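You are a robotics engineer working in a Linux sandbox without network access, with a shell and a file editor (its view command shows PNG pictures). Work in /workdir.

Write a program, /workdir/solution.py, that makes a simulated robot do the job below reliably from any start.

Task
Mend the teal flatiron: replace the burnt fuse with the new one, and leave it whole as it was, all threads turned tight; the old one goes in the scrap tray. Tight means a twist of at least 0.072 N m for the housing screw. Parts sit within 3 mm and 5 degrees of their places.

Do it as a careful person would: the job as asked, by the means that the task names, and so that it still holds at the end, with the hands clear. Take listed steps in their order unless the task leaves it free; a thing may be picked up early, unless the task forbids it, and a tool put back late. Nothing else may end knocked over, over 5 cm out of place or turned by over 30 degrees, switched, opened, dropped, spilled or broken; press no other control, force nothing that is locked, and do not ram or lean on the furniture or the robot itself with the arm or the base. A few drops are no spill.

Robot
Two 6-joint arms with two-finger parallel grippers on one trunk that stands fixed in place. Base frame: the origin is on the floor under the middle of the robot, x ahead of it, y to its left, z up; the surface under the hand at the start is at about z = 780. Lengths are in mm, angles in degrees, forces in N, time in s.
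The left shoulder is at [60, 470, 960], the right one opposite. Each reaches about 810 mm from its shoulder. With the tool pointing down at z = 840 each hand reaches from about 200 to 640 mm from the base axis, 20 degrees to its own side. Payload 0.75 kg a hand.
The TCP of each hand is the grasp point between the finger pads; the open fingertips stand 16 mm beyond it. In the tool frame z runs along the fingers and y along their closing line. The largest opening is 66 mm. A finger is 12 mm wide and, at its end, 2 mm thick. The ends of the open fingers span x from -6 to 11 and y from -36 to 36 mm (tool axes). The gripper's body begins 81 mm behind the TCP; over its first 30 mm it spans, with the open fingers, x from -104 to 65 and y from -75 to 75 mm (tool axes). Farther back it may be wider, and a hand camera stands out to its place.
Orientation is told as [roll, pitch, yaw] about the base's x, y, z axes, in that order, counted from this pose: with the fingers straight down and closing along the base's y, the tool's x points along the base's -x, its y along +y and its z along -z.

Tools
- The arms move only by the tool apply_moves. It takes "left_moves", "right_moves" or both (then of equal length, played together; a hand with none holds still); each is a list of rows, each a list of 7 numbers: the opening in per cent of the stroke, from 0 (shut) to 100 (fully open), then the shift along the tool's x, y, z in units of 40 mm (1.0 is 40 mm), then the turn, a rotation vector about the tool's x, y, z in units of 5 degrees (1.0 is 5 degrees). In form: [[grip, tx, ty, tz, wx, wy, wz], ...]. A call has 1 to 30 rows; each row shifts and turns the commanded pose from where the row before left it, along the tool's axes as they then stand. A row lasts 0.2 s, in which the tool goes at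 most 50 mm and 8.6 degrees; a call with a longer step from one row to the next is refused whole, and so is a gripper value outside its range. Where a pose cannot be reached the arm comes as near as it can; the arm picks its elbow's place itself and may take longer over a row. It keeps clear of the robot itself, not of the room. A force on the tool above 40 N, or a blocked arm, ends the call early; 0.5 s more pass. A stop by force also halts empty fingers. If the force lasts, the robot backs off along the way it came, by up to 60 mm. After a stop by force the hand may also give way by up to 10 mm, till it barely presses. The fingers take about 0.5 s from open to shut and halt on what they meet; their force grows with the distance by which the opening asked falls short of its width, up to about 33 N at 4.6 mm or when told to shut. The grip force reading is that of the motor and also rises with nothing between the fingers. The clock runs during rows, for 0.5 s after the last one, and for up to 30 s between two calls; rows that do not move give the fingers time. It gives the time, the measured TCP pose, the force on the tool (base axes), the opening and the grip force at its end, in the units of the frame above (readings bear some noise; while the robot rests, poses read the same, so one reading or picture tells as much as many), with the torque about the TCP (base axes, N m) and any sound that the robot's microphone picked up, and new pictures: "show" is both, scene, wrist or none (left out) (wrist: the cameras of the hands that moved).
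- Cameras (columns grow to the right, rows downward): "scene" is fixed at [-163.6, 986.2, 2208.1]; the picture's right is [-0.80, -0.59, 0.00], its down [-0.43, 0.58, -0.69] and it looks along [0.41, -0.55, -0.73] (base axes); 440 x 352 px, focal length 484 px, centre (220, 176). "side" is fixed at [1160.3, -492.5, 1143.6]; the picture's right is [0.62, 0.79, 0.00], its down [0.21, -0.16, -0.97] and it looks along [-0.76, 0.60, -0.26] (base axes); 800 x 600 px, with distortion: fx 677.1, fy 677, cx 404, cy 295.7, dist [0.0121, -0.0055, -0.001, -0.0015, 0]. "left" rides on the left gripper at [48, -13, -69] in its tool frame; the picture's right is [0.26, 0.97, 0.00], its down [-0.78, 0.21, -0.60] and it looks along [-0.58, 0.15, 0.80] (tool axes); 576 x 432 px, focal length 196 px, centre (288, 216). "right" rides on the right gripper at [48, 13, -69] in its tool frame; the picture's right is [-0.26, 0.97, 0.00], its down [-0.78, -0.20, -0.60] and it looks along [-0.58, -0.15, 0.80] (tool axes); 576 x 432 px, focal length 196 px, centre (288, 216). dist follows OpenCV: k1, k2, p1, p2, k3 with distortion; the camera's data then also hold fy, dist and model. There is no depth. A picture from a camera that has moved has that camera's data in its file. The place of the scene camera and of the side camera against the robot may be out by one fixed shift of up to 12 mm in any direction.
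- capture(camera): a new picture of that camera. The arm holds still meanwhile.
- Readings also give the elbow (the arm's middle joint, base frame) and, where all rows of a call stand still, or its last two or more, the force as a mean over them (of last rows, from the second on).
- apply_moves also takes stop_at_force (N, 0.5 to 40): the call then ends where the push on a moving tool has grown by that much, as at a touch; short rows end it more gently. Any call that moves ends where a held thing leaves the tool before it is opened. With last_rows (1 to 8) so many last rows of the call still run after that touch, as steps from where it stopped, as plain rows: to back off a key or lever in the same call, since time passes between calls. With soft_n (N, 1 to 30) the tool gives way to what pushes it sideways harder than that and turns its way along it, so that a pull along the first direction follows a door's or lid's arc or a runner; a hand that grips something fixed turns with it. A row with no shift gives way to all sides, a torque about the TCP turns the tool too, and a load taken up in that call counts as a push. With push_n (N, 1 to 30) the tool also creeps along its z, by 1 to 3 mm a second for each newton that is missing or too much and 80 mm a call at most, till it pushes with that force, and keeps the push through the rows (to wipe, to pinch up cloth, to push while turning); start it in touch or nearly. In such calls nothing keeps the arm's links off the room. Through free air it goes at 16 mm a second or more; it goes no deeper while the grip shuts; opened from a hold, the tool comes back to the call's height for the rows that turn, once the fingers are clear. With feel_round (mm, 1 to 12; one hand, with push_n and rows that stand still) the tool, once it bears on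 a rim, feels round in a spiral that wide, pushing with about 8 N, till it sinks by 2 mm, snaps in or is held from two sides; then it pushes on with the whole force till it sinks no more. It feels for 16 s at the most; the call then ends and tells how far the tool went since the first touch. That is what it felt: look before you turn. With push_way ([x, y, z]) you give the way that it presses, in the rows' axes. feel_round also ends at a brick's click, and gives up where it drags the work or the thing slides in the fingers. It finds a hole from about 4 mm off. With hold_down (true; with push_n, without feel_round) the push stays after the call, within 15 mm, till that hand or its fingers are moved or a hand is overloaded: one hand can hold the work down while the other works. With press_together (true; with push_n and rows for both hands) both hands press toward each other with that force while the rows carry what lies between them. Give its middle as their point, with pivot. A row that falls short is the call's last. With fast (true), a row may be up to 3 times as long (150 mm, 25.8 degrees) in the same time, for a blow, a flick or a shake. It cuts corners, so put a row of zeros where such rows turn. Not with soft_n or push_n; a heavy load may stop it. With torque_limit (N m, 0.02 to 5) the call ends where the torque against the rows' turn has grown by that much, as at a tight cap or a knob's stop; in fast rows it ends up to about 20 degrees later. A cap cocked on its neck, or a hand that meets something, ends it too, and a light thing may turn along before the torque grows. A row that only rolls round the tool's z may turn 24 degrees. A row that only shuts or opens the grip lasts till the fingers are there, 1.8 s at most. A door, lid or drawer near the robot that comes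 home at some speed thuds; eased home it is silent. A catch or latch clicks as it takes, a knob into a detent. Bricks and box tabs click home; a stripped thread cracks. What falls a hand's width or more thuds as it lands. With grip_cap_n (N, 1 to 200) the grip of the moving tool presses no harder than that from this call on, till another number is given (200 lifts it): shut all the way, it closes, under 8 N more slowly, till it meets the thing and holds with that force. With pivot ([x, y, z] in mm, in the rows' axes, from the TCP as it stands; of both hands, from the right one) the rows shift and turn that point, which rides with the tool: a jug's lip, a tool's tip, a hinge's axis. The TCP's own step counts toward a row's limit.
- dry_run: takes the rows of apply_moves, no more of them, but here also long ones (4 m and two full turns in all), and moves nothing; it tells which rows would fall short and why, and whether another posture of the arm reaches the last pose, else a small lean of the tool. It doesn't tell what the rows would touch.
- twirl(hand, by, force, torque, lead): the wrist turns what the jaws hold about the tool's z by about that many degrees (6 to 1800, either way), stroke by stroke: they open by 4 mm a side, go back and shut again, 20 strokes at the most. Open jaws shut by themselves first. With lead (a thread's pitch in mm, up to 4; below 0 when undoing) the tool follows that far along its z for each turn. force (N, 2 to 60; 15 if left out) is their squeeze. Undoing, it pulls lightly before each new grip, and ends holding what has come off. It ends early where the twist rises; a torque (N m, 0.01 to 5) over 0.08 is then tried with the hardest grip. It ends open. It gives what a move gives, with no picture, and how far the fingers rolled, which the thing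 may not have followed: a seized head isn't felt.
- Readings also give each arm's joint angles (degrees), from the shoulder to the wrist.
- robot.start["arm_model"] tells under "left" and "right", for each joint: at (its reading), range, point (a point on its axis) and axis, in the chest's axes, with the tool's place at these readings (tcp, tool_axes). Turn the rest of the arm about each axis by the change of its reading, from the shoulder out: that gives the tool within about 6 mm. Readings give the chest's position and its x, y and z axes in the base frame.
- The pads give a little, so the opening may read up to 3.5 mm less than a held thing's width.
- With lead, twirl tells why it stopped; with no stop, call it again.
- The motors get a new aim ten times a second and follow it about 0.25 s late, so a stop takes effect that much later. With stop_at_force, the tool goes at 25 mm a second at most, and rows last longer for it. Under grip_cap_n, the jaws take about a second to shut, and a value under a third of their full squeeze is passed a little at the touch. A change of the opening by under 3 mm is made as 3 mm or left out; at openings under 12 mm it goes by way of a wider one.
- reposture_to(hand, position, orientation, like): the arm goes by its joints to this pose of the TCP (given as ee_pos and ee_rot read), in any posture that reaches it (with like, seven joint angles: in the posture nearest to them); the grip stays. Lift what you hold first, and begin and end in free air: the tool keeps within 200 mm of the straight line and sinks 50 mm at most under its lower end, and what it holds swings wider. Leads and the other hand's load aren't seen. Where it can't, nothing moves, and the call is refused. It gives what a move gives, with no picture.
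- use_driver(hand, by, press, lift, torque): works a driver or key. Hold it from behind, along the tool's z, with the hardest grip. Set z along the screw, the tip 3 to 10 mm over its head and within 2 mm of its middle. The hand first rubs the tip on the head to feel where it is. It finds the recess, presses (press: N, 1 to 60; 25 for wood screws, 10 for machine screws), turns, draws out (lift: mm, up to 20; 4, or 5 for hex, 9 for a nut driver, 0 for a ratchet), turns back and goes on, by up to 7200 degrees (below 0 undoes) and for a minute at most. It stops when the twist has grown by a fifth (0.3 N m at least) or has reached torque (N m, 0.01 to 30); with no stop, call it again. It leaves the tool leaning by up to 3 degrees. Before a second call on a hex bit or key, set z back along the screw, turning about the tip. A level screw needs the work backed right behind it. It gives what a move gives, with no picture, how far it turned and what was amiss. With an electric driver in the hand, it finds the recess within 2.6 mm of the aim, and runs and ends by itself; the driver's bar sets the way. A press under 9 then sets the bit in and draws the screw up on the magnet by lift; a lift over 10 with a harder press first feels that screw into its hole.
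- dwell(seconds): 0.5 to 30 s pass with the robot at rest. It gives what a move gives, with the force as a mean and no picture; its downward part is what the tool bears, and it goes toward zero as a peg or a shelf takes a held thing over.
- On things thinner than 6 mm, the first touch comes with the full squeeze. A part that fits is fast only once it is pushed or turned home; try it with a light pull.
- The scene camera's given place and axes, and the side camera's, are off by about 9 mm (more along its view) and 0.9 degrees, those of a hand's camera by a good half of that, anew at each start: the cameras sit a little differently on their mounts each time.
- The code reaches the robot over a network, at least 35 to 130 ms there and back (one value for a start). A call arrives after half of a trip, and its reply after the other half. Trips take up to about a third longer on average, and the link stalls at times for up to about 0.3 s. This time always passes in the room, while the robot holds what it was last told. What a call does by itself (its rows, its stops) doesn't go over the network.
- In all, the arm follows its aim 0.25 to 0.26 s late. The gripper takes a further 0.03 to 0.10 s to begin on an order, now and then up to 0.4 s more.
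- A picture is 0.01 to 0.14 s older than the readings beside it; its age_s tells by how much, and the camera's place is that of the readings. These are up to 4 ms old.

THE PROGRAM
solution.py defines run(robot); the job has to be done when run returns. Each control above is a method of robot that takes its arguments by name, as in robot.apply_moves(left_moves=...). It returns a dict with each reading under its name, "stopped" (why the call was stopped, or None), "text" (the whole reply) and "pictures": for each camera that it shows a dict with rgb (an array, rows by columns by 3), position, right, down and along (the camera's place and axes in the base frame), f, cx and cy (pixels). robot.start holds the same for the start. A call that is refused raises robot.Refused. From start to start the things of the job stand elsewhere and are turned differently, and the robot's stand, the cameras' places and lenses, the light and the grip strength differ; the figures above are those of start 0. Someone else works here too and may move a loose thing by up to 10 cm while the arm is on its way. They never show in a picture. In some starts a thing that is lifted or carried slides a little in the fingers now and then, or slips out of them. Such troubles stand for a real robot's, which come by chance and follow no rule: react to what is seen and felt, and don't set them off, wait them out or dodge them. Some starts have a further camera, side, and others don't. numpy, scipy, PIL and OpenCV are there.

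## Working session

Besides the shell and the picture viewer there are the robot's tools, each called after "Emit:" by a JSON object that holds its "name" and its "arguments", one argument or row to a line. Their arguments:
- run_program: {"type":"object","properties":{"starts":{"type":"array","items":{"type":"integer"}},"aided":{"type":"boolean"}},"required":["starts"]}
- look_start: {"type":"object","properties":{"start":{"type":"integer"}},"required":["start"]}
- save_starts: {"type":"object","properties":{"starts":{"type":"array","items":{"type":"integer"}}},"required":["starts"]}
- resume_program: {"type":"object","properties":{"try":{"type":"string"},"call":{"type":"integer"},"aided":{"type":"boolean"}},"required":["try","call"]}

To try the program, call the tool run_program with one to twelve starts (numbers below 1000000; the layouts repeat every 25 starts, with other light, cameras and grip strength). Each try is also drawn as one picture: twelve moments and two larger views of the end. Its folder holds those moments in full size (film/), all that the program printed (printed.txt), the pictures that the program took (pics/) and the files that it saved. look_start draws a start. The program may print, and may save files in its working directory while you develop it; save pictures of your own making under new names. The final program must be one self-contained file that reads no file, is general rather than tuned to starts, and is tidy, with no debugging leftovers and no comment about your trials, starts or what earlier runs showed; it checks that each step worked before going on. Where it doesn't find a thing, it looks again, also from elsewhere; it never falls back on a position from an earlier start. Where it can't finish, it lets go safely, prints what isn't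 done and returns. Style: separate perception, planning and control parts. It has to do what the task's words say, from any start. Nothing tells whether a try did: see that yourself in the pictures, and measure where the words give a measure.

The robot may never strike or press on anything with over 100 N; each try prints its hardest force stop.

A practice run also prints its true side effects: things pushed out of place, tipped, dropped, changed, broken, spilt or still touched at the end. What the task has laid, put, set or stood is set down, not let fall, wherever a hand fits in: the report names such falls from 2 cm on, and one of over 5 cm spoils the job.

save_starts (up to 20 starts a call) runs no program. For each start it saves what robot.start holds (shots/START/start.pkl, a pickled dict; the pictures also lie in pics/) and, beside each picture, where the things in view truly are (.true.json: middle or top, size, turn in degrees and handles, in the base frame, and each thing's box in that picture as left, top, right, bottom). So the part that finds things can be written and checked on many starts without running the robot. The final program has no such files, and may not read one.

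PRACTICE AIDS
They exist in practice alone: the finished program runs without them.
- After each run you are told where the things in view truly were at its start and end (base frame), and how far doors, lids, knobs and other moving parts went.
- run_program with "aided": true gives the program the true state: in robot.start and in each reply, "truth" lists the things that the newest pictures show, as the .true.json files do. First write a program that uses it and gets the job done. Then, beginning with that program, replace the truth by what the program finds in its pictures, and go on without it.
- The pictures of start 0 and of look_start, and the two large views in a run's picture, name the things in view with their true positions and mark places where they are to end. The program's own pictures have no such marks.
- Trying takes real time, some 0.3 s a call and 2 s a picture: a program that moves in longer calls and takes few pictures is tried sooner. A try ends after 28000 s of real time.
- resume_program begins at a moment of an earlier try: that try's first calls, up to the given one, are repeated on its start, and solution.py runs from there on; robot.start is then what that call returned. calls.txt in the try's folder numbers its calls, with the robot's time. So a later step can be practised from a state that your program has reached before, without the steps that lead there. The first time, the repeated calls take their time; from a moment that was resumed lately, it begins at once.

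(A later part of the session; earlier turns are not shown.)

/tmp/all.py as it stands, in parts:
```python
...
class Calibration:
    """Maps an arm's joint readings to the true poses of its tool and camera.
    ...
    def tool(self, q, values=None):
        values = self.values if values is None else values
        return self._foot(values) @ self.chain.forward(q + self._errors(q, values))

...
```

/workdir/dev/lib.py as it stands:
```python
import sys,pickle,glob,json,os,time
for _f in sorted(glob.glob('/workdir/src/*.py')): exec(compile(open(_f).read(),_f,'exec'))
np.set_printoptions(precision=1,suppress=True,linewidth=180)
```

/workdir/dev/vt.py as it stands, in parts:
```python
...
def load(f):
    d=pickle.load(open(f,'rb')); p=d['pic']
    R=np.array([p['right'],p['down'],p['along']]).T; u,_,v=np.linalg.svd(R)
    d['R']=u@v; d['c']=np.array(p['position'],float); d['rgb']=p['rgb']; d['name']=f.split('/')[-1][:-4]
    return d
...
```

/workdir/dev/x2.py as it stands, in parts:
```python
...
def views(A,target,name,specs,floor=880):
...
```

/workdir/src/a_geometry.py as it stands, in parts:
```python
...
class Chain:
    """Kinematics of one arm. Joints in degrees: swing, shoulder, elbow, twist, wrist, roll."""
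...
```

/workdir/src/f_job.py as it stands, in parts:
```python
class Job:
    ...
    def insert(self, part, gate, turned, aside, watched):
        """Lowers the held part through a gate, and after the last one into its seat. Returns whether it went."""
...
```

```bash
cd /workdir; cat src/d_plan.py
```

```text
# ======================================================================================================================
# Planning
# ======================================================================================================================

PAD_X, TIP_Z = 3.4, 16.7
TIP_CORNERS = box((-1.5, 8.4), (0,), (TIP_Z,))
FARTHEST = 596.0

# Where the pads go on a part: the point between them, how far past the TCP that lies, the headings that the
# tool's x may take, the width read when it is held, the opening to come with, how low the fingertips may go
# and whether it serves to push the part home.
Hold = namedtuple("Hold", "touch depth headings width opening floor firm", defaults=[0.0, True])
# A narrow on a part's way in: how high over its seat the part meets it, with which point, how far to go
# through it at first and how widely to feel round for it, along and across the iron.
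Gate = namedtuple("Gate", "height point through play", defaults=[3.0, 0.75])
Grip = namedtuple("Grip", "arm pose hold lean rotation helper", defaults=[None])
Move = namedtuple("Move", "grip pose")
Stance = namedtuple("Stance", "arm end lean toward swing")


class Part(Thing):
    """A part of the iron, and how it is handled.

    way_out: the shifts by which it leaves its seat. snap: the push that takes it home. turns: the turns at
    which it fits. anchors: spots at which the other hand may hold the iron down while the part is pulled out.
    latched: it counts as free only once its catch was heard to let go.
    """

    def __init__(self, name, shapes, holds, way_out, gates, snap=0, turns=(0,), anchors=(), latched=False):
        super().__init__(shapes, np.eye(4), name)
        self.holds, self.way_out = holds, np.array(way_out, float)
        self.gates, self.snap, self.turns, self.anchors, self.latched = gates, snap, turns, anchors, latched

    def seats(self, iron_pose):
        return [moved(iron_pose, self.middle, np.array([0, 0, 0, 0, 0, angle])) for angle in self.turns]


def iron_parts():
    fuse_holds = [Hold((FUSE_X, 0, 20.5), 13, (0, 180), 35.0, 48, 18.0),
                  Hold((FUSE_X, 0, 20.5), 13, (90, -90), 11.5, 27, 18.0, firm=False)]
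    fuse_gates = [Gate(3, (FUSE_X, 0, FLOOR))]
    handle = [(x, 0, HANDLE_TOP) for x in (-65, -45, -25, -5)]
    heel_x, between_screws = np.mean(HEEL_FACES), np.mean(list(SCREWS.values()))
    parts = [
        Part("heel rest", [HEEL], [Hold((heel_x, 0, 96), 2, (90, -90), 13.5, 27)],
             [(0, 0, 25), (-12, 0, 40), (-20, 0, 66)], [Gate(20, (heel_x, 0, 19))], snap=21, anchors=handle),
        Part("housing", [HOUSING], [Hold((-17, 0, 123), 0, (0, 180), 29.5, 46)], [(0, 0, 54)],
             [Gate(41, (NEEDLE_X, 0, 16)), Gate(8, (between_screws, 0, 50), 0.7, (0.15, 0.5, 0))]),
        Part("tank", [TANK], [Hold((-18, side * 32, 51.5), 10.5, (0, 180), 32.5, 45) for side in (1, -1)],
             [(0, 0, 40)], [Gate(15, (-18, 0, SKIRT_TOP))]),
        Part("skirt", [SKIRT], [Hold((-18, 0, 38.5), 10.5, (0, 180), 27.3, 42)], [(0, 0, 62)],
             [Gate(32, (between_screws, 0, 26))]),
        Part("burnt fuse", [BURNT_FUSE], fuse_holds, [(0, 0, 30)], fuse_gates, turns=(0, 180), latched=True),
        Part("new fuse", [NEW_FUSE], fuse_holds, [(0, 0, 30)], fuse_gates, snap=17, turns=(0, 180)),
        Part("needle", [NEEDLE], [Hold((NEEDLE_X, 0, 74), 10, (0, 30, -30), 21.5, 36)], [(0, 0, 25)], [], snap=16,
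             anchors=handle)]
    return {part.name: part for part in parts}


def aimed(point, distance, lean, toward, roll=0.0):
    """The tool pointing at a point from a distance; it leans toward a heading, which its x takes too."""
    rotation = turn([0, 0, toward + 180]) @ TOOL_DOWN @ turn([0, -lean, 0]) @ turn([0, 0, roll])
    return frame(point, rotation) @ frame((0, 0, -distance))


def touching(tool, point):
    """The tool, turned as it is, with the lowest corner of its shut fingertips on a point."""
    tips = apply(tool, TIP_CORNERS)
    return shifted(tool, point - tips[tips[:, 2].argmin()])


def hand_of(tool, gap):
    return fingers_of(tool, gap) + [Thing([PALM], tool)]


def clearance(movers, obstacles, enough=40.0):
    """The least distance between two sets of things, below zero where they overlap."""
    least = enough
    for mover, obstacle in itertools.product(movers, obstacles):
        for one, other in ((mover, obstacle), (obstacle, mover)):
            points = apply(inverse(other.pose) @ one.pose, np.vstack([shape.skin for shape in one.shapes]))
            for shape in other.shapes:
                close = points[((points > shape.low - enough) & (points < shape.high + enough)).all(1)]
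                for solid in shape.solids if len(close) else ():
                    least = min(least, (close @ solid.planes[:, :3].T + solid.planes[:, 3]).max(1).min())
    return least


def reachable(arm, pose, farthest=FARTHEST):
    if not 230 < arm.calibration.stretch(pose) <= farthest:
        return False
    q = arm.calibration.joints(pose)
    return bool((q > arm.chain.low + 7).all() and (q < arm.chain.high - 7).all() and q[4] > 12)


def within_reach(arm, pose):
    """A pose drawn toward the shoulder as far as the arm needs."""
    inward = unit((arm.chain.shoulder - pose[:3, 3]) * (1, 1, 0))
    for _ in range(100):
        if arm.calibration.stretch(pose) <= FARTHEST:
            break
        pose = shifted(pose, 4 * inward)
    return pose


def bearing(arm, point):
    """The heading from a point to the arm's shoulder."""
    way = arm.chain.shoulder - point
    return np.degrees(np.arctan2(way[1], way[0]))


def rest_pose(arm):
    return aimed(arm.chain.shoulder * (1, 1.05, 1) + (250, 0, 120), 0, 0, 180)


def stance_pose(stance, iron_pose, roll=0.0, rise=0.0, ahead=0.7):
    """The tool with its fingertips on the deck, round a screw's head that stands out by some rise.

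    The head lies only a little ahead of the axis of the roll, or the strokes would drag the iron. The tool
    leans so that the corner of the fingertips at that axis is the low one.
    """
    tool = aimed((0, 0, 0), 0, stance.lean, stance.toward, 180)
    lowest = apply(tool, TIP_CORNERS)[:, 2].min()
    head = apply(tool, (ahead, 0, (lowest + 1.9 + rise - ahead * tool[2, 0]) / tool[2, 2]))
    shift = SCREWS[stance.end] - head[0], -head[1], DECK - lowest
    return iron_pose @ shifted(tool, shift) @ frame(rotation=turn([0, 0, roll]))


def cradle_pose(stance, iron_pose, roll, opening):
    """The tool with its open fingertips on the deck, and the middle of its pads over a screw's hole."""
    tool = aimed((0, 0, 0), 0, stance.lean, stance.toward, 180 + roll)
    lowest = apply(tool, TIP_CORNERS)[:, 2].min() - abs(tool[2, 1]) * opening / 2
    head = apply(tool, (PAD_X, 0, (lowest + 7 - PAD_X * tool[2, 0]) / tool[2, 2]))
    return iron_pose @ shifted(tool, (SCREWS[stance.end] - head[0], -head[1], DECK - lowest))


class Planner:
    """Chooses arms, grips, places and ways from what is known of the bench."""

    LEANS = (0, 8, 14, 20, 26, 32, -10, -20, 38, 45)
    LIFT = np.array([[0.0, 0.0, 50.0]])

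    def __init__(self, bench, arms):
        self.bench, self.arms = bench, arms

    def obstacles(self, *left_out):
        return self.bench.others(*left_out) + [Thing([BACKDROP], self.bench.board.pose)]

    def overhead(self, *left_out):
        """What a travelling hand keeps clear of."""
        return self.obstacles(*left_out) + [Thing([ODDS_AND_ENDS], self.bench.board.pose), Thing([TRUNK], np.eye(4))]

    def nearest_first(self, point):
        return sorted(self.arms, key=lambda arm: np.linalg.norm(point - arm.chain.shoulder))

    # Ways and viewpoints

    def route(self, arm, goal, held=None, grip_pose=None):
        """Joint angles along a clear way to a pose, or None."""
        obstacles, start, calibration = self.overhead(held), arm.pose, arm.calibration
        obstacles += [Thing([OTHER_HAND], other.pose) for other in self.arms if other is not arm]

        def room(q):
            tool = calibration.tool(q)
            load = [held.at(tool @ inverse(grip_pose))] if held else []
            free = clearance(hand_of(tool, max(arm.gap, arm.opening)) + load, obstacles, 38 + arm.doubt)
            return free - arm.doubt, tool[:3, 3]

        def joints(pose, like):
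            q = calibration.joints(pose)
            q[5] = np.clip(like[5] + wrap(q[5] - like[5]), arm.chain.low[5] + 3, arm.chain.high[5] - 3)
            return q

        def way_up(pose, back, level):
            clear, path = pose @ frame((0, 0, -back)), [calibration.joints(pose)]
            for a, b in ((pose, clear), (clear, within_reach(arm, raised(clear, max(level - clear[2, 3], 0))))):
                count = int(np.linalg.norm(offset(a, b)) / 22 + 0.99)
                path += [joints(blend(a, b, (k + 1) / count), path[0]) for k in range(count)]
            return path

        def swung(first, last):
            count = int(max(np.abs(last - first).max() / 7, np.abs(last - first)[:3].max() / 3)) + 1
            return list(np.linspace(first, last, count + 1)[1:])

        ends = [room(arm.q), room(calibration.joints(goal))]
        levels = [0, *(max(start[2, 3], goal[2, 3]) + np.array([0, 25, 50, 80, 120, 170]))]
        demands = (0.15, 20, 1.5), (0, 20, 1.5), (0, 5, 1.5), (0, 3, 4)
        backs = (0, 0), (40, 0), (0, 90), (90, 90)
        roomy = [((0.35, 36, 1.5), backs[0], 0, level) for level in levels]
        for (widening, most, slack), back, inward, level in itertools.chain(
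                roomy, itertools.product(demands, backs, (0, 60, 130), levels)):
            up, down = way_up(start, back[0], level), way_up(goal, back[1], level)[::-1]
            mean = (up[-1] + down[0]) / 2
            middle = calibration.tool(mean)
            middle = joints(shifted(middle, inward * unit((arm.chain.shoulder - middle[:3, 3]) * (1, 1, 0))), mean)
            path = up + swung(up[-1], middle) + swung(middle, down[0]) + down
            if all(free >= min([most] + [end - slack + widening * np.linalg.norm(place - at) for end, at in ends])
                   for free, place in map(room, path)):
                return path
        return None

    def overview(self, arm, point, distances=(240, 180, 300), turned=0):
        """A pose from which the arm's camera sees the surroundings of a point, or None."""
        for lean, distance in itertools.product((0, 15, 30, 45), distances):
            pose = aimed(point, distance, lean, bearing(arm, point) + turned)
            if reachable(arm, pose, 585) and clearance(hand_of(pose, 66), self.overhead()) > 30:
                return pose
        return None

    def shown(self, arm, thing, pose, opening):
        """The outline of a thing as the arm's camera would see it from a pose."""
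        view = View(arm.picture, arm.calibration, arm.calibration.joints(pose), opening)
        return Outline(view, thing, self.bench.others(thing) + [self.bench.board] + view.fingers)

    def close_ups(self, thing, at_work, nearest=0):
        """Arms and poses for a close look at a thing, those that show most of it first."""
        options = []
        for arm, turned in itertools.product(self.arms, (0, 70, -70)):
            pose = self.overview(arm, thing.place, (max(70 + thing.size / 2, nearest), 170, 240), turned)
            if pose is not None:
                worth = self.shown(arm, thing, pose, arm.STROKE).worth.sum()
                options.append((worth * (1.5 if arm in at_work else 1), arm, pose))
        return [option[1:] for option in sorted(options, key=lambda option: -option[0])]

    def lookouts(self, wanted, radius, at_work):
        """Overviews, each the one that shows most of the board's cells that are still wanted, with its aim."""
        board, options = self.bench.board, []
        places = apply(board.pose, self.bench.map.cells[::4, ::4].reshape(-1, 3))
        for x, y, turned, arm in itertools.product(range(-330, 331, 110), (-150, -50, 50), (0, 70, -70), self.arms):
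            point = apply(board.pose, (x, y, 0))
            pose = self.overview(arm, point, turned=turned)
            if pose is not None:
                view = View(arm.picture, arm.calibration, arm.calibration.joints(pose), arm.STROKE)
                rays = unit(places - view.eye)
                shown = view.inside(view.project(places), 25) & (np.abs(places - point) < radius - 15).all(1)
                shown &= cast(view.eye, rays, self.bench.others() + view.fingers)[3] < 0
                options.append((arm, pose, point, shown * rays[:, 2] ** 2))
        weights = wanted(places)
        while options:
            gains = [shown @ weights * (1.5 if arm in at_work else 1) for arm, _, _, shown in options]
            arm, pose, point, shown = options.pop(int(np.argmax(gains)))
            weights = weights * (1 - 0.95 * np.sqrt(shown))
            yield arm, pose, point

    def vantage(self, arm, thing, tool, opening):
        """Of some poses over a working pose, the one whose picture will tell a thing's place best."""
        best = None
        for rise in (45, 80, 120, 170):
            pose = within_reach(arm, raised(tool, rise))
            if reachable(arm, pose) and clearance(hand_of(pose, opening), self.obstacles()) > 4:
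                outline = self.shown(arm, thing, pose, opening)
                doubt = outline.doubt(thing, Bench.LYING)
                cost = doubt[0] + doubt[1] + np.radians(doubt[5]) * thing.size / 3 + 0.002 * rise
                cost += len(outline.points) < thing.fewest_edges
                if best is None or cost < best[0]:
                    best = cost, pose

    def side_view(self, arm, housing, grip, x):
        """A pose from which an arm sees a spot on the deck of the housing that the other one holds, or None."""
        point, mount = apply(housing.pose, (x, 0, DECK + 3)), arm.calibration.camera_in_tool()
        facing = bearing(arm, point)
        abreast = facing + wrap(heading(housing.pose) + 90 - facing, 180)
        way = [raised(self.bench.iron.pose, rise) for rise in (0, 30, 60)]
        busy = [Thing([OTHER_HAND], pose @ grip.pose) for pose in way]
        things = self.overhead() + [housing.at(pose) for pose in way]
        screens = [Thing([HANDLE] + [NEEDLE] * (x != NEEDLE_X), housing.pose)] + hand_of(grip.arm.pose, grip.hold.width)
        options = itertools.product((150, 170, 190, 210, 240, 280, 350), range(-60, 61, 15))
        for distance, aside in sorted(options, key=lambda option: option[0] + 0.6 * abs(option[1])):
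            eye = aimed(point, distance, 67, abreast + aside)[:3, 3]
            rays = unit(point + np.outer((-10, 0, 10), unit(np.cross(UP, eye - point))) - eye)
            if (cast(eye, rays, screens)[0] < distance).any():
                continue
            for roll, lean, turned in itertools.product((90, -90, 0), (62, 74, 50), (0, 20, -20, 40, -40, 60, -60)):
                pose = aimed(eye, 0, lean, abreast + aside + turned, roll) @ frame(-mount[:3, 3])
                hand, sight = hand_of(pose, arm.STROKE), rays[1] @ (pose @ mount)[:3, :3]
                if (sight[2] > 0.78 and reachable(arm, pose, 588) and (cast(eye, rays, hand[:2])[3] < 0).all()
                        and clearance(hand, busy, 8) > 4 and clearance(hand, things, 20) > 16
                        and len(self.shown(arm, self.bench.iron, pose, arm.STROKE).points) > 100):
                    return pose
        return None

    def calibration_poses(self, arm, count):
        """Views of the iron that between them tell the most of the arm's errors, in a short round."""
        calibration, options = arm.calibration, []
        steps = np.diag(calibration.SPREAD) * 0.01
        for x, distance, lean, aside, roll in itertools.product((-70, 50), (150, 240), (0, 20, 38), (-50, 0, 50),
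                                                                (-85, 0, 85)):
            point = apply(self.bench.iron.pose, (x, 0, 55))
            pose = aimed(point, distance, lean, bearing(arm, point) + aside, roll)
            if reachable(arm, pose, 585) and clearance(hand_of(pose, 66), self.overhead(), 45) >= 45:
                q = calibration.joints(pose)
                change = [offset(calibration.camera(q), calibration.camera(q, calibration.values + s)) for s in steps]
                options.append((pose, q, np.transpose(change) / 0.01 / np.array([[1.0]] * 3 + [[0.3]] * 3)))
        covariance, chosen = np.eye(len(steps)), []
        while options and len(chosen) < count:
            gains = [np.linalg.slogdet(np.eye(6) + change @ covariance @ change.T)[1] for _, _, change in options]
            chosen.append(options.pop(int(np.argmax(gains))))
            covariance = np.linalg.inv(np.linalg.inv(covariance) + chosen[-1][2].T @ chosen[-1][2])
        poses, q = [], arm.q
        while chosen:
            pose, q, _ = chosen.pop(int(np.argmin([np.abs(option[1] - q).max() for option in chosen])))
            poses.append(pose)
        return poses

    # Grips

    def can_hold(self, grip, part, pose, way, obstacles):
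        """Whether the arm can hold a part by a grip where it lies, and along the shifts of a way."""
        tool = pose @ grip.pose
        if not all(reachable(grip.arm, shifted(tool, shift)) for shift in list(way[::-1]) + [np.zeros(3)]):
            return False
        *fingers, palm = hand_of(tool, grip.hold.opening)
        return (clearance(fingers, obstacles, 5) > -1 and clearance([palm], obstacles + [part.at(pose)], 10) > 5
                and self.over_board(tool))

    def over_board(self, tool):
        """Whether the hand's body stays above whatever may lie on the board."""
        return apply(tool, PALM.corners)[:, 2].min() > self.bench.board.pose[2, 3] + 30

    def way_out(self, part):
        return part.way_out @ self.bench.iron.pose[:3, :3].T

    def way_up(self, part):
        """The shifts by which a part is lifted from where it is now."""
        if part not in self.bench.loose:
            return self.way_out(part)
        lowest = apply(part.pose, part.corners)[:, 2].min() - self.bench.board.pose[2, 3]
        return np.array([UP * max(POST_TOP + 10 - lowest, 30)]) if part.askew else self.LIFT

    def grips(self, part, pose, way, obstacles):
        """The grips that serve for a part at a pose, the most upright first."""
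        arms = self.nearest_first(apply(pose, part.middle))
        for hold, lean, arm in itertools.product(part.holds, self.LEANS, arms):
            for toward in hold.headings:
                tool = aimed(hold.touch, hold.depth, lean, toward) @ frame((-PAD_X, 0, 0))
                tool = raised(tool, max(hold.floor - apply(tool, TIP_CORNERS)[:, 2].min(), 0))
                grip = Grip(arm, tool, hold, lean, tool[:3, :3])
                if self.can_hold(grip, part, pose, way, obstacles):
                    yield grip

    def without(self, part):
        """The obstacles to handling a part: all but itself and what sits on it in the iron."""
        iron, shapes = self.bench.iron, self.bench.iron.shapes
        below = shapes[:shapes.index(part.shapes[0])] if part.shapes[0] in shapes else shapes
        return [Thing(below, iron.pose)] + self.obstacles(iron, part)

    def first_grips(self, part):
        """The grips by which a part can be taken from where it is now."""
        pose = (part if part in self.bench.loose else self.bench.iron).pose
        return sorted(self.grips(part, pose, self.way_up(part), self.without(part)), key=self.awkwardness)

    def awkwardness(self, grip):
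        return self.LEANS.index(grip.lean) + 2.5 * (not grip.hold.firm)

    def steadying_poses(self, part, arm):
        """Poses in which an arm can hold the iron down next to a part, the best first."""
        options, obstacles = [], self.without(part)
        for spot, lean, aside, roll in itertools.product(part.anchors, (25, 38, 50, 62), (0, 35, -35),
                                                         (0, 90, -90, 180)):
            point = apply(self.bench.iron.pose, spot)
            tool = touching(aimed(point, 0, lean, bearing(arm, point) + aside, roll), point)
            if (reachable(arm, tool, 588) and reachable(arm, raised(tool, 45)) and self.over_board(tool)
                    and clearance(hand_of(raised(tool, 8), 0), obstacles, 10) > 7
                    and clearance([Thing([PALM], tool)], obstacles, 20) > 15):
                options.append((lean + 0.2 * abs(aside) + 0.05 * abs(roll) + 0.5 * abs(spot[0] - part.middle[0]), tool))
        return [tool for _, tool in sorted(options, key=lambda option: option[0])]

    def steadied_first(self, part, grips):
        """Those grips first that leave room for the other hand to hold the iron down, each with its pose for that."""
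        poses, rest = {}, []
        for grip in grips:
            helper = next(arm for arm in self.arms if arm is not grip.arm)
            if helper not in poses:
                poses[helper] = [] if part in self.bench.loose else self.steadying_poses(part, helper)
            busy = [Thing([PALM], shifted(self.bench.iron.pose @ grip.pose, shift))
                    for shift in [(0, 0, 0), (0, 0, 80), self.way_out(part)[-1]]]
            busy += fingers_of(self.bench.iron.pose @ grip.pose, grip.hold.opening)
            tool = next((tool for tool in poses[helper]
                         if all(clearance([Thing([OTHER_HAND], tool)], [thing], 12) > 10 for thing in busy)), None)
            if tool is None:
                rest.append(grip)
            else:
                yield grip._replace(helper=(helper, inverse(self.bench.iron.pose) @ tool))
        yield from rest

    def can_stand(self, arm, poses, opening):
        iron = self.bench.iron
        obstacles = self.obstacles(iron) + [Thing([HANDLE, NEEDLE], iron.pose)]
        return all(reachable(arm, raised(pose, 15)) and clearance(hand_of(pose, opening), obstacles, 10) > 4.3
                   for pose in poses)

    def stances(self, end, arms, swings):
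        for arm, lean, swing, aside in itertools.product(arms, range(16, 45, 2), swings, range(-50, 51, 10)):
            yield Stance(arm, end, lean, aside + 180 * (end == "rear"), min(swing, 30 - 0.4 * lean))

    def strain(self, stance):
        """A cost for stretching the arm, which then shakes."""
        return 0.02 * max(stance.arm.calibration.stretch(stance_pose(stance, self.bench.iron.pose)) - 540, 0) ** 2

    def turning_stance(self, end):
        """How to stand over a screw to turn it: upright, in line with the iron and with a wide swing; or None."""
        def cost(stance):
            return stance.lean - 0.9 * stance.swing + 0.05 * abs(wrap(2 * stance.toward)) + self.strain(stance)

        for stance in sorted(self.stances(end, self.arms, (22.5, 18, 14)), key=cost):
            poses = [stance_pose(stance, self.bench.iron.pose, side * stance.swing) for side in (1, -1, 0)]
            if self.can_stand(stance.arm, poses, 14):
                return stance
        return None

    def cradle(self, start, shifts, opening):
        """A pose at a screw from which to lead its head through some shifts, closing across its lean; or None."""
        axis, options = unit(shifts[0] + 8 * UP), []
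        for stance in self.stances(start.end, [start.arm], (0,)):
            cost = stance.lean + self.strain(stance)
            for roll in (0, 22, -22, 45, -45):
                pose = cradle_pose(stance, self.bench.iron.pose, roll, opening)
                options.append((cost + 60 * abs(pose[2, 1]) + 120 * abs(pose[:3, 1] @ axis), pose))
        for _, pose in sorted(options, key=lambda option: option[0]):
            if self.can_stand(start.arm, [shifted(pose, shift) for shift in shifts], opening):
                return pose
        return None

    # Places

    def spots(self, part, taken, margin=11):
        """Poses at which a part can stand on the bare board, the snuggest first."""
        chart = self.bench.map
        free = chart.bare.copy()
        for thing in taken:
            free &= ~chart.covered(thing, 3)
        centre = np.array(free.shape) // 2
        origin = apply(self.bench.board.pose, chart.cells[tuple(centre)])
        found, overhang = [], max(0.2 * (part.size - 225), -15)
        for yaw in heading(self.bench.board.pose) + np.arange(0, 360, 30):
            thing = part.at(self.bench.laid(part, origin, yaw))

            def count(cells, width, beyond):
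                stamp = chart.covered(thing, width).astype(np.float32)
                padded = np.pad(np.float32(cells), np.c_[centre, free.shape - centre - 1], constant_values=beyond)
                return cv2.matchTemplate(padded, stamp, cv2.TM_CCORR)

            fits = (count(~free, margin, 0) < 0.5) & (count(free & False, -overhang, 1) < 0.5)
            room = count(free, 50, 0)
            found += [(room[i, j], yaw, apply(self.bench.board.pose, chart.cells[i, j]))
                      for i, j in 2 * np.argwhere(fits[::2, ::2])]
        return [self.bench.laid(part, place, yaw) for _, yaw, place in sorted(found, key=lambda spot: spot[0])]

    def parking(self, parts, later=()):
        """A grip and a spot for the first of some parts, such that the others find room too; or None."""
        jobs = [(part, list(itertools.islice(self.steadied_first(part, self.first_grips(part)), 8))) for part in parts]
        hands = [thing for part in list(parts) + list(later) for grip in self.first_grips(part)[:1]
                 for thing in hand_of((part if part in self.bench.loose else self.bench.iron).pose @ grip.pose, 50)]
        order = sorted(range(len(jobs)), key=lambda k: -jobs[k][0].size)

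        def arrange(moves, parked, used, margin, budget):
            if len(moves) == len(jobs):
                return moves
            part, grips = jobs[order[len(moves)]]
            spots = self.spots(part, self.bench.others(part) + parked, margin)
            obstacles = self.obstacles(part) + parked
            for grip in grips:
                tried = []
                for pose in spots:
                    if (len(tried) < 4 and all(np.linalg.norm(offset(pose, other)) > 45 for other in tried)
                            and self.can_hold(grip, part, pose, self.LIFT, obstacles)
                            and clearance(used, [part.at(pose)], 20) > 12):
                        if next(budget, None) is None:
                            return None
                        tried.append(pose)
                        plan = arrange(moves + [Move(grip, pose)], parked + [part.at(pose)],
                                       used + hand_of(pose @ grip.pose, 50), margin, budget)
                        if plan:
                            return plan
            return None

        for margin, tries in ((16, 40), (11, 80), (7, 120)):
            plan = arrange([], [], hands, margin, iter(range(tries)))
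            if plan:
                return plan[order.index(0)]
        return self.parking(parts[:-1], later) if len(parts) > 1 else None

    def carry(self, part, goals, way):
        """The move that takes a part to one of some goals, or else to where another grip can take it on."""
        def serves(grip):
            return grip.hold.firm or not part.snap

        obstacles, grips = self.without(part), self.first_grips(part)
        for grip, goal in itertools.product(filter(serves, grips), goals):
            if self.can_hold(grip, part, goal, way, obstacles):
                return Move(grip, goal), True
        onward = sorted((grip for goal in goals[::max(len(goals) // 4, 1)]
                         for grip in self.grips(part, goal, way, obstacles) if serves(grip)), key=self.awkwardness)
        obstacles = self.obstacles(part)
        for margin, most in ((22, 2), (22, 6), (12, 6), (10, 40)):
            for pose in self.spots(part, self.bench.others(part), margin)[::-1]:
                if any(self.can_hold(grip, part, pose, self.LIFT, obstacles) for grip in onward[:most]):
                    for grip in grips[:most]:
                        if self.can_hold(grip, part, pose, self.LIFT, obstacles):
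                            return Move(grip, pose), False
        return None, False
```

```bash
cd /workdir; python3 - <<'E'
import sys; sys.path.insert(0,'dev')
from lib import *
import pickle, numpy as np
np.set_printoptions(precision=2, suppress=True, linewidth=200)
m=pickle.load(open('runs/064_start210/moves.pkl','rb'))
model, V = pickle.load(open('runs/064_start210/views.pkl','rb'))
d=V[88]; c=Calibration(Chain(model['left'],np.array([0,0,960.])),d['mount']); c.values=d['values']
for r in m:
    if 724<=r[0]<=745 and r[1]=='left':
        print(r[0], r[1], 'q0',r[2][:3],'->',r[5][:3],'cmd',r[6][:3],'rows',r[4], 'z %.1f -> %.1f'%(c.tool(r[2])[2,3], c.tool(r[5])[2,3]), r[7]) 
E
grep -h "WATCH\|hanging_screws\|screws_enter\|== put the housing\|== turn the nose" runs/064_start20[0-5]/log.txt | cut -c1-150 | awk '{$1="";print}' | head -90
```

```text
724 left q0 [-57.85  40.86  47.06] -> [-57.93  40.84  47.03] cmd [-58.06  37.41  46.94] rows 1 z 956.1 -> 956.5 [ 0.1 -0.4 -4.4]
725 left q0 [-57.93  40.84  47.03] -> [-57.94  40.98  47.5 ] cmd [-57.94  40.29  46.73] rows 8 z 956.5 -> 952.7 [-4.5  6.3 -3.7]
726 left q0 [-57.94  40.98  47.5 ] -> [-57.94  40.99  47.49] cmd [-57.94  40.43  46.73] rows 1 z 952.7 -> 952.6 [-0.9  3.2 -2.1]
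727 left q0 [-57.94  40.99  47.49] -> [-57.92  41.29  47.5 ] cmd [-57.94  40.51  46.73] rows 1 z 952.6 -> 949.8 [-4.2  6.1 -5.3]
728 left q0 [-57.92  41.29  47.5 ] -> [-57.92  41.56  47.39] cmd [-57.94  40.81  46.73] rows 1 z 949.8 -> 947.7 [-3.8  4.8 -3.4]
729 left q0 [-57.92  41.56  47.39] -> [-57.9  41.9  47.5] cmd [-57.94  41.68  46.73] rows 1 z 947.7 -> 944.0 [ 0.5 -1.  -1.2]
731 left q0 [-57.9  41.9  47.5] -> [-58.07  41.41  52.89] cmd [-58.14  37.88  52.99] rows 4 z 944.0 -> 920.5 [ 5.  -7.  -2.8]
740 left q0 [-58.07  41.41  52.89] -> [-58.03  40.4   53.71] cmd [-57.81  37.71  52.99] rows 1 z 920.5 -> 925.7 [ 3.7 -6.  -1.9]
741 left q0 [-58.03  40.4   53.71] -> [-57.98  40.99  53.7 ] cmd [-57.74  40.44  52.99] rows 1 z 925.7 -> 920.1 [-0.4  2.  -2.6]
742 left q0 [-57.98  40.99  53.7 ] -> [-57.88  40.99  53.5 ] cmd [-57.69  38.16  52.99] rows 1 z 920.1 -> 921.3 [ 0.8 -2.5 -3.1]
743 left q0 [-57.88  40.99  53.5 ] -> [-57.93  40.98  53.47] cmd [-58.03  38.06  52.99] rows 1 z 921.3 -> 921.5 [ 2.4 -2.  -4.8]
744 left q0 [-57.93  40.98  53.47] -> [-57.93  40.93  53.49] cmd [-58.03  37.98  52.99] rows 1 z 921.5 -> 921.8 [ 3.3 -5.  -2.2]
745 left q0 [-57.93  40.93  53.49] -> [-57.92  40.94  53.39] cmd [-58.03  37.98  52.99] rows 1 z 921.8 -> 922.3 [-0.7  0.5 -5. ]
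 580 >screws_enter []
 580 <screws_enter True
 631 >screws_enter []
 631 <screws_enter True
 675 >screws_enter []
 675 <screws_enter True
 687 == put the housing on wall 2016
 726 <screw_beside WATCH x 81 h 10.9 err [-0. 0.1 -0.3] upset 0.2 true h [11.0] screw [(862, 1)]
 729 <screw_beside WATCH x -108 h 12.3 err [-0. -1. 3.4] upset 0.0 true h [12.0] screw [(861, 1)]
 729 <hanging_screws ([-107.9, 81.3], array([-0. , -0.5, -0.3]))
 747 >screws_enter [-107.90,81.30]
 748 <screw_beside WATCH x -108 h 5.8 err [ 0. -1.1 -0.8] upset 0.3 true h [8.0] screw [(855, 0)]
 751 <screw_beside WATCH x 81 h 8.6 err [ 0. -0.4 0.5] upset 0.0 true h [7.0] screw [(859, 2)]
 754 <screw_beside WATCH x 81 h 0.4 err [ 0. -0.5 -3.7] upset 0.0 true h [3.0] screw [(855, 0)]
 754 <screws_enter True
 768 == turn the nose screw tight wall 2223
 1185 >screws_enter []
 1185 <screws_enter True
 667 >screws_enter []
 667 <screws_enter True
 716 >screws_enter []
 716 <screws_enter True
 765 >screws_enter []
 765 <screws_enter True
 779 == put the housing on wall 2018
 835 <screw_beside WATCH x 81 h 12.0 err [-0. 0.7 1.4] upset 0.5 true h [11.0] screw [(862, 1)]
 838 <screw_beside WATCH x -108 h 14.4 err [ 0. -0.5 5.7] upset 0.0 true h [13.0] screw [(862, 0)]
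 838 <hanging_screws ([-107.9, 81.3], array([-0. , 0.1, 1.4])) (cpu 2.0)
 860 >screws_enter [-107.90,81.30]
 861 <screw_beside WATCH x -108 h 5.5 err [-0. -2. 1.6] upset 0.0 true h [5.0] screw [(855, 0)]
 864 <screw_beside WATCH x 81 h 3.2 err [ 0. -2. -2.4] upset 0.0 true h [4.0] screw [(855, 0)]
 864 <screws_enter True
 881 == turn the nose screw tight wall 2256
 1288 >screws_enter []
 1288 <screws_enter True
 765 >screws_enter []
 765 <screws_enter True
 661 >screws_enter []
 661 <screws_enter True
 694 >screws_enter []
 694 <screws_enter True
 724 >screws_enter []
 724 <screws_enter True
 763 >screws_enter []
 763 <screws_enter True
 821 >screws_enter []
 821 <screws_enter True
 834 == put the housing on wall 2251
 884 <screw_beside WATCH x 81 h 11.1 err [-0. 0.3 0.5] upset 0.5 true h [11.0] screw [(862, 1)]
 887 <screw_beside WATCH x -108 h 12.5 err [ 0. -0.5 3.7] upset 0.0 true h [13.0] screw [(862, 1)]
 887 <hanging_screws ([-107.9, 81.3], array([ 0. , -0.1, 0.5])) (cpu 2.0)
 901 >screws_enter [-107.90,81.30]
 902 <screw_beside WATCH x -108 h 5.2 err [-0. 0.2 -0.6] upset 0.2 true h [7.0] screw [(855, 0)]
 905 <screw_beside WATCH x 81 h 7.6 err [-0. 0.1 -0.2] upset 0.2 true h [6.0] screw [(858, 2)]
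 907 <screw_beside WATCH x 81 h 7.3 err [-0. 0.2 0.9] upset 0.2 true h [6.0] screw [(858, 2)]
 910 <screw_beside WATCH x 81 h 5.8 err [-0. 0.3 0.6] upset 0.5 true h [4.0] screw [(857, 2)]
 910 <screws_enter True (cpu 1.9)
 927 == turn the nose screw tight wall 2457
 1599 >screws_enter []
 1599 <screws_enter True
 1641 >screws_enter []
 1641 <screws_enter True
 842 >screws_enter []
 842 <screws_enter True
 894 >screws_enter []
 894 <screws_enter True
 943 >screws_enter []
 943 <screws_enter True
 954 == put the housing on wall 2419
 1004 <screw_beside WATCH x 81 h 10.3 err [ 0. -0.2 0.5] upset 0.0 true h [10.0] screw [(861, 1)]
 1007 <screw_beside WATCH x -108 h 12.4 err [ 0. -0.2 4.1] upset 0.0 true h [12.0] screw [(861, 0)]
 1007 <hanging_screws ([-107.9, 81.3], array([ 0. , -0.2, 0.5])) (cpu 1.9)
 1024 >screws_enter [-107.90,81.30]
 1025 <screw_beside WATCH x -108 h 4.5 err [-0. -0.1 -1.1] upset 0.2 true h [6.0] screw [(855, 0)]
 1028 <screw_beside WATCH x 81 h 6.9 err [-0. 1.3 0. ] upset 0.0 true h [5.0] screw [(858, 2)]
 1030 <screw_beside WATCH x 81 h 6.6 err [-0. 1. 0.9] upset 0.2 true h [5.0] screw [(858, 2)]
 1033 <screw_beside WATCH x 81 h 4.0 err [ 0. 0.4 -0.1] upset 0.0 true h [3.0] screw [(855, 0)]
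 1033 <screws_enter True (cpu 1.9)
 1047 == turn the nose screw tight wall 2608
 1533 >screws_enter []
 1533 <screws_enter True
 574 >screws_enter []
 574 <screws_enter True
 616 >screws_enter []
 616 <screws_enter True
 668 >screws_enter []
 668 <screws_enter True
 682 == put the housing on wall 1858
 724 <screw_beside WATCH x 81 h 12.4 err [-0.4 1.5 -0.2] upset 0.9 true h [12.0] screw [(863, 0)]
 727 <screw_beside WATCH x -108 h 13.8 err [-0. 0.1 2.7] upset 0.0 true h [13.0] screw [(863, 0)]
```

```bash
cd /workdir; grep -n "def \|^class " src/c_vision.py; sed -n '/^class Bench/,$p' src/c_vision.py
```

```text
11:def tone(rgb):
15:def likeness(tones, wanted):
24:class Thing:
27:    def __init__(self, shapes, pose, name=""):
32:    def solids(self):
36:    def corners(self):
40:    def middle(self):
45:    def foot(self):
50:    def place(self):
54:    def size(self):
58:    def fewest_edges(self):
63:    def headings(self):
67:    def at(self, pose):
71:def fingers_of(tool, gap):
75:def cast(origin, rays, things):
95:class View:
98:    def __init__(self, picture, calibration, q, gap):
105:    def refresh(self):
110:    def project(self, points, camera=None):
115:    def rays(self, pixels):
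118:    def inside(self, pixels, margin=4):
121:    def colours(self, pixels):
126:    def pixel_grid(self, step):
129:    def develop(self, gains):
133:    def balance(self, board, others):
145:class Outline:
148:    def __init__(self, view, thing, others):
178:    def search(self, reach):
204:    def misses(self, pose, camera=None):
208:    def doubt(self, thing, spread):
215:def robust_fit(misses, weights, values, spread, scale, rounds=3):
227:def moved(pose, pivot, change):
232:class Sighting:
235:    def __init__(self, views, thing, others, spread, reaches=(8, 5, 3, 2), pivot=None):
250:    def borne_out(self):
253:    def misses(self, pose):
257:def patches(eye, thing, board):
270:def candidates(views, thing, board, screens, radius, turns, count=4):
307:def upright_axes(view, place):
312:def find_head(view, housing, place, axes, reach=10.0):
324:    def mean(zone, if_hidden):
333:def find_knob(view, housing):
345:def calibrate(calibration, outlines, finger_outlines, things, spreads, scale):
353:    def poses(values):
356:    def misses(values):
376:class BoardMap:
381:    def __init__(self, board):
389:    def update(self, view, things):
410:    def covered(self, thing, margin):
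422:class Bench:
432:    def __init__(self, iron):
438:    def others(self, *left_out):
441:    def laid(self, thing, place, yaw, on=None):
446:    def ground(self, thing):
452:    def sighting(self, thing, views, spread, pose=None, **options):
456:    def confirm(self, thing, views, spread=LYING):
465:    def seek(self, thing, views, radius, turns=range(0, 360, 12), spread=LYING, reaches=(8, 5, 3, 2)):
478:    def seen_beside(self, thing, view):
483:    def screw_beside(self, housing, view, x):
501:    def seek_fallen(self, thing, views, seats):
503:        def fitted(pose, views, reaches):
507:        def merit(seen):
class Bench:
    """What is known of the things at the bench, kept up to date from views."""

    LYING = (4, 4, 1.0, 0.4, 0.4, 3)
    CLOSE = (2, 2, 1.0, 0.4, 0.4, 1.5)
    UNSURE = (8, 8, 10, 4, 4, 6)
    FALLEN = (10, 10, 12, 12, 9, 10)
    BESIDE = (2, 1.5, 2.5, 0.25, 0.7, 0.4)
    FAR = (22, 16, 12, 10, 8, 6, 5, 4, 3, 2)

    def __init__(self, iron):
        self.iron = iron
        self.board = Thing([BOARD], iron.pose)
        self.map = BoardMap(self.board)
        self.loose, self.hands = [], []

    def others(self, *left_out):
        return [thing for thing in [self.iron] + self.loose + self.hands if thing not in left_out]

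    def laid(self, thing, place, yaw, on=None):
        """The pose of a thing that stands on the board, or at a height, with its middle over a place."""
        height = self.board.pose[2, 3] if on is None else on
        return frame((place[0], place[1], height), turn([0, 0, yaw])) @ frame(-np.r_[thing.middle[:2], thing.foot])

    def ground(self, thing):
        """The height of what a thing stands on: the board, or the floor of the tray."""
        in_tray = any(TRAY in other.shapes and np.linalg.norm(other.place - thing.place) < 40
                      for other in self.others(thing))
        return self.board.pose[2, 3] + TRAY_FLOOR * in_tray

    def sighting(self, thing, views, spread, pose=None, **options):
        return Sighting(views, thing if pose is None else thing.at(pose), self.others(thing) + [self.board],
                        spread, **options)

    def confirm(self, thing, views, spread=LYING):
        """Corrects a thing's pose if the views show it about where it was."""
        level = self.laid(thing, thing.place, heading(thing.pose), self.ground(thing))
        seen = self.sighting(thing, views, spread, thing.pose if thing.askew else level)
        if not seen.borne_out:
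            return False
        thing.pose = seen.pose
        return True

    def seek(self, thing, views, radius, turns=range(0, 360, 12), spread=LYING, reaches=(8, 5, 3, 2)):
        """Searches the views for a thing that may have been shifted and turned."""
        best, best_pose = 0, None
        for score, pose in candidates(views, thing, self.board, [], radius, turns):
            pose = self.sighting(thing, views, np.multiply(spread, (2, 2, 1.5, 1.2, 1.2, 2.5)), pose,
                                 reaches=reaches).pose
            seen = self.sighting(thing, views, spread, pose, reaches=(4, 2, 2))
            if seen.quality > 0.55 and seen.count >= thing.fewest_edges and seen.quality + score > best:
                best, best_pose = seen.quality + score, seen.pose
        if best_pose is not None:
            thing.pose = best_pose
        return best_pose is not None

    def seen_beside(self, thing, view):
        """A thing as the free hand's view from the side shows it, or None."""
        seen = self.sighting(thing, [view], self.BESIDE, reaches=(6, 4, 3, 2, 2))
        return thing.at(seen.pose) if seen.quality > 0.33 and seen.count > 40 else None

    def screw_beside(self, housing, view, x):
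        """A screw in the held housing, as a view from the side shows it; or None.

        The view says little of depth, so the housing is taken to be as far away as the iron.
        """
        seen, iron = self.seen_beside(housing, view), self.seen_beside(self.iron, view)
        if not (seen and iron):
            return None
        place, post, believed_place, believed_post = (apply(thing.pose, (x, 0, DECK))
                                                      for thing in (seen, iron, housing, self.iron))
        axes, ray = upright_axes(view, place), place - view.eye
        aside, height = axes @ (place - post - ray * ((place - post)[:2] @ ray[:2]) / (ray[:2] @ ray[:2]))
        shift = find_head(view, seen, place + UP * (HEAD_MIDDLE + max(FREE_SCREW - height, 0)), axes, 7.0)
        if shift is None:
            return None
        error = ((aside + shift[0], height) - axes @ (believed_place - believed_post)) @ axes
        return ScrewView(height, error, max(shift[1], 0) + max(abs(shift[0]) - 1, 0))

    def seek_fallen(self, thing, views, seats):
        """Searches the views for a thing that has dropped: into a seat, on the board, or askew on something."""
        def fitted(pose, views, reaches):
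            pose = self.sighting(thing, views, self.FALLEN, pose, reaches=reaches).pose
            return self.sighting(thing, views, self.FALLEN, pose, reaches=(3, 2))

        def merit(seen):
            return seen.quality * seen.count / (seen.count + thing.fewest_edges)

        if not views:
            return False
        turns = range(-60, 61, 12) if thing.size > 100 else thing.headings
        guesses = list(seats)
        for height in (0, 18, 36, POST_TOP):
            level = self.laid(thing, thing.place, heading(thing.pose), self.board.pose[2, 3] + height)
            guesses += [pose for _, pose in candidates(views, thing.at(level), self.board, [], 110, turns, 2)]
        best = max((fitted(pose, views, (12, 9, 6, 4)) for pose in guesses), key=merit)
        for angle in (12, 25, 25):
            if best.quality < 0.65:
                tilts = [(0, 0, 0, x * angle, y * angle, 0) for x, y in ((1, 0), (0, 0.6), (-1, 0), (0, -0.6))]
                best = max([best] + [fitted(moved(best.pose, thing.middle, np.array(tilt)), views, (12, 9, 6, 4))
                                     for tilt in tilts], key=merit)
        if not best.borne_out or best.count < thing.fewest_edges:
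            return False
        thing.pose = best.pose
        for height in (self.ground(thing), self.board.pose[2, 3] + thing.foot):
            level = self.sighting(thing, views, self.LYING, self.laid(thing, thing.place, heading(best.pose), height))
            if level.quality > 0.85 * best.quality:
                best = level
                break
        thing.pose = best.pose
        gap = offset(best.pose, self.laid(thing, thing.place, heading(best.pose), self.ground(thing)))
        thing.askew = bool(abs(gap[2]) > 3 or np.linalg.norm(gap[3:5]) > 2.5 + 100 / thing.size)
        return True
```

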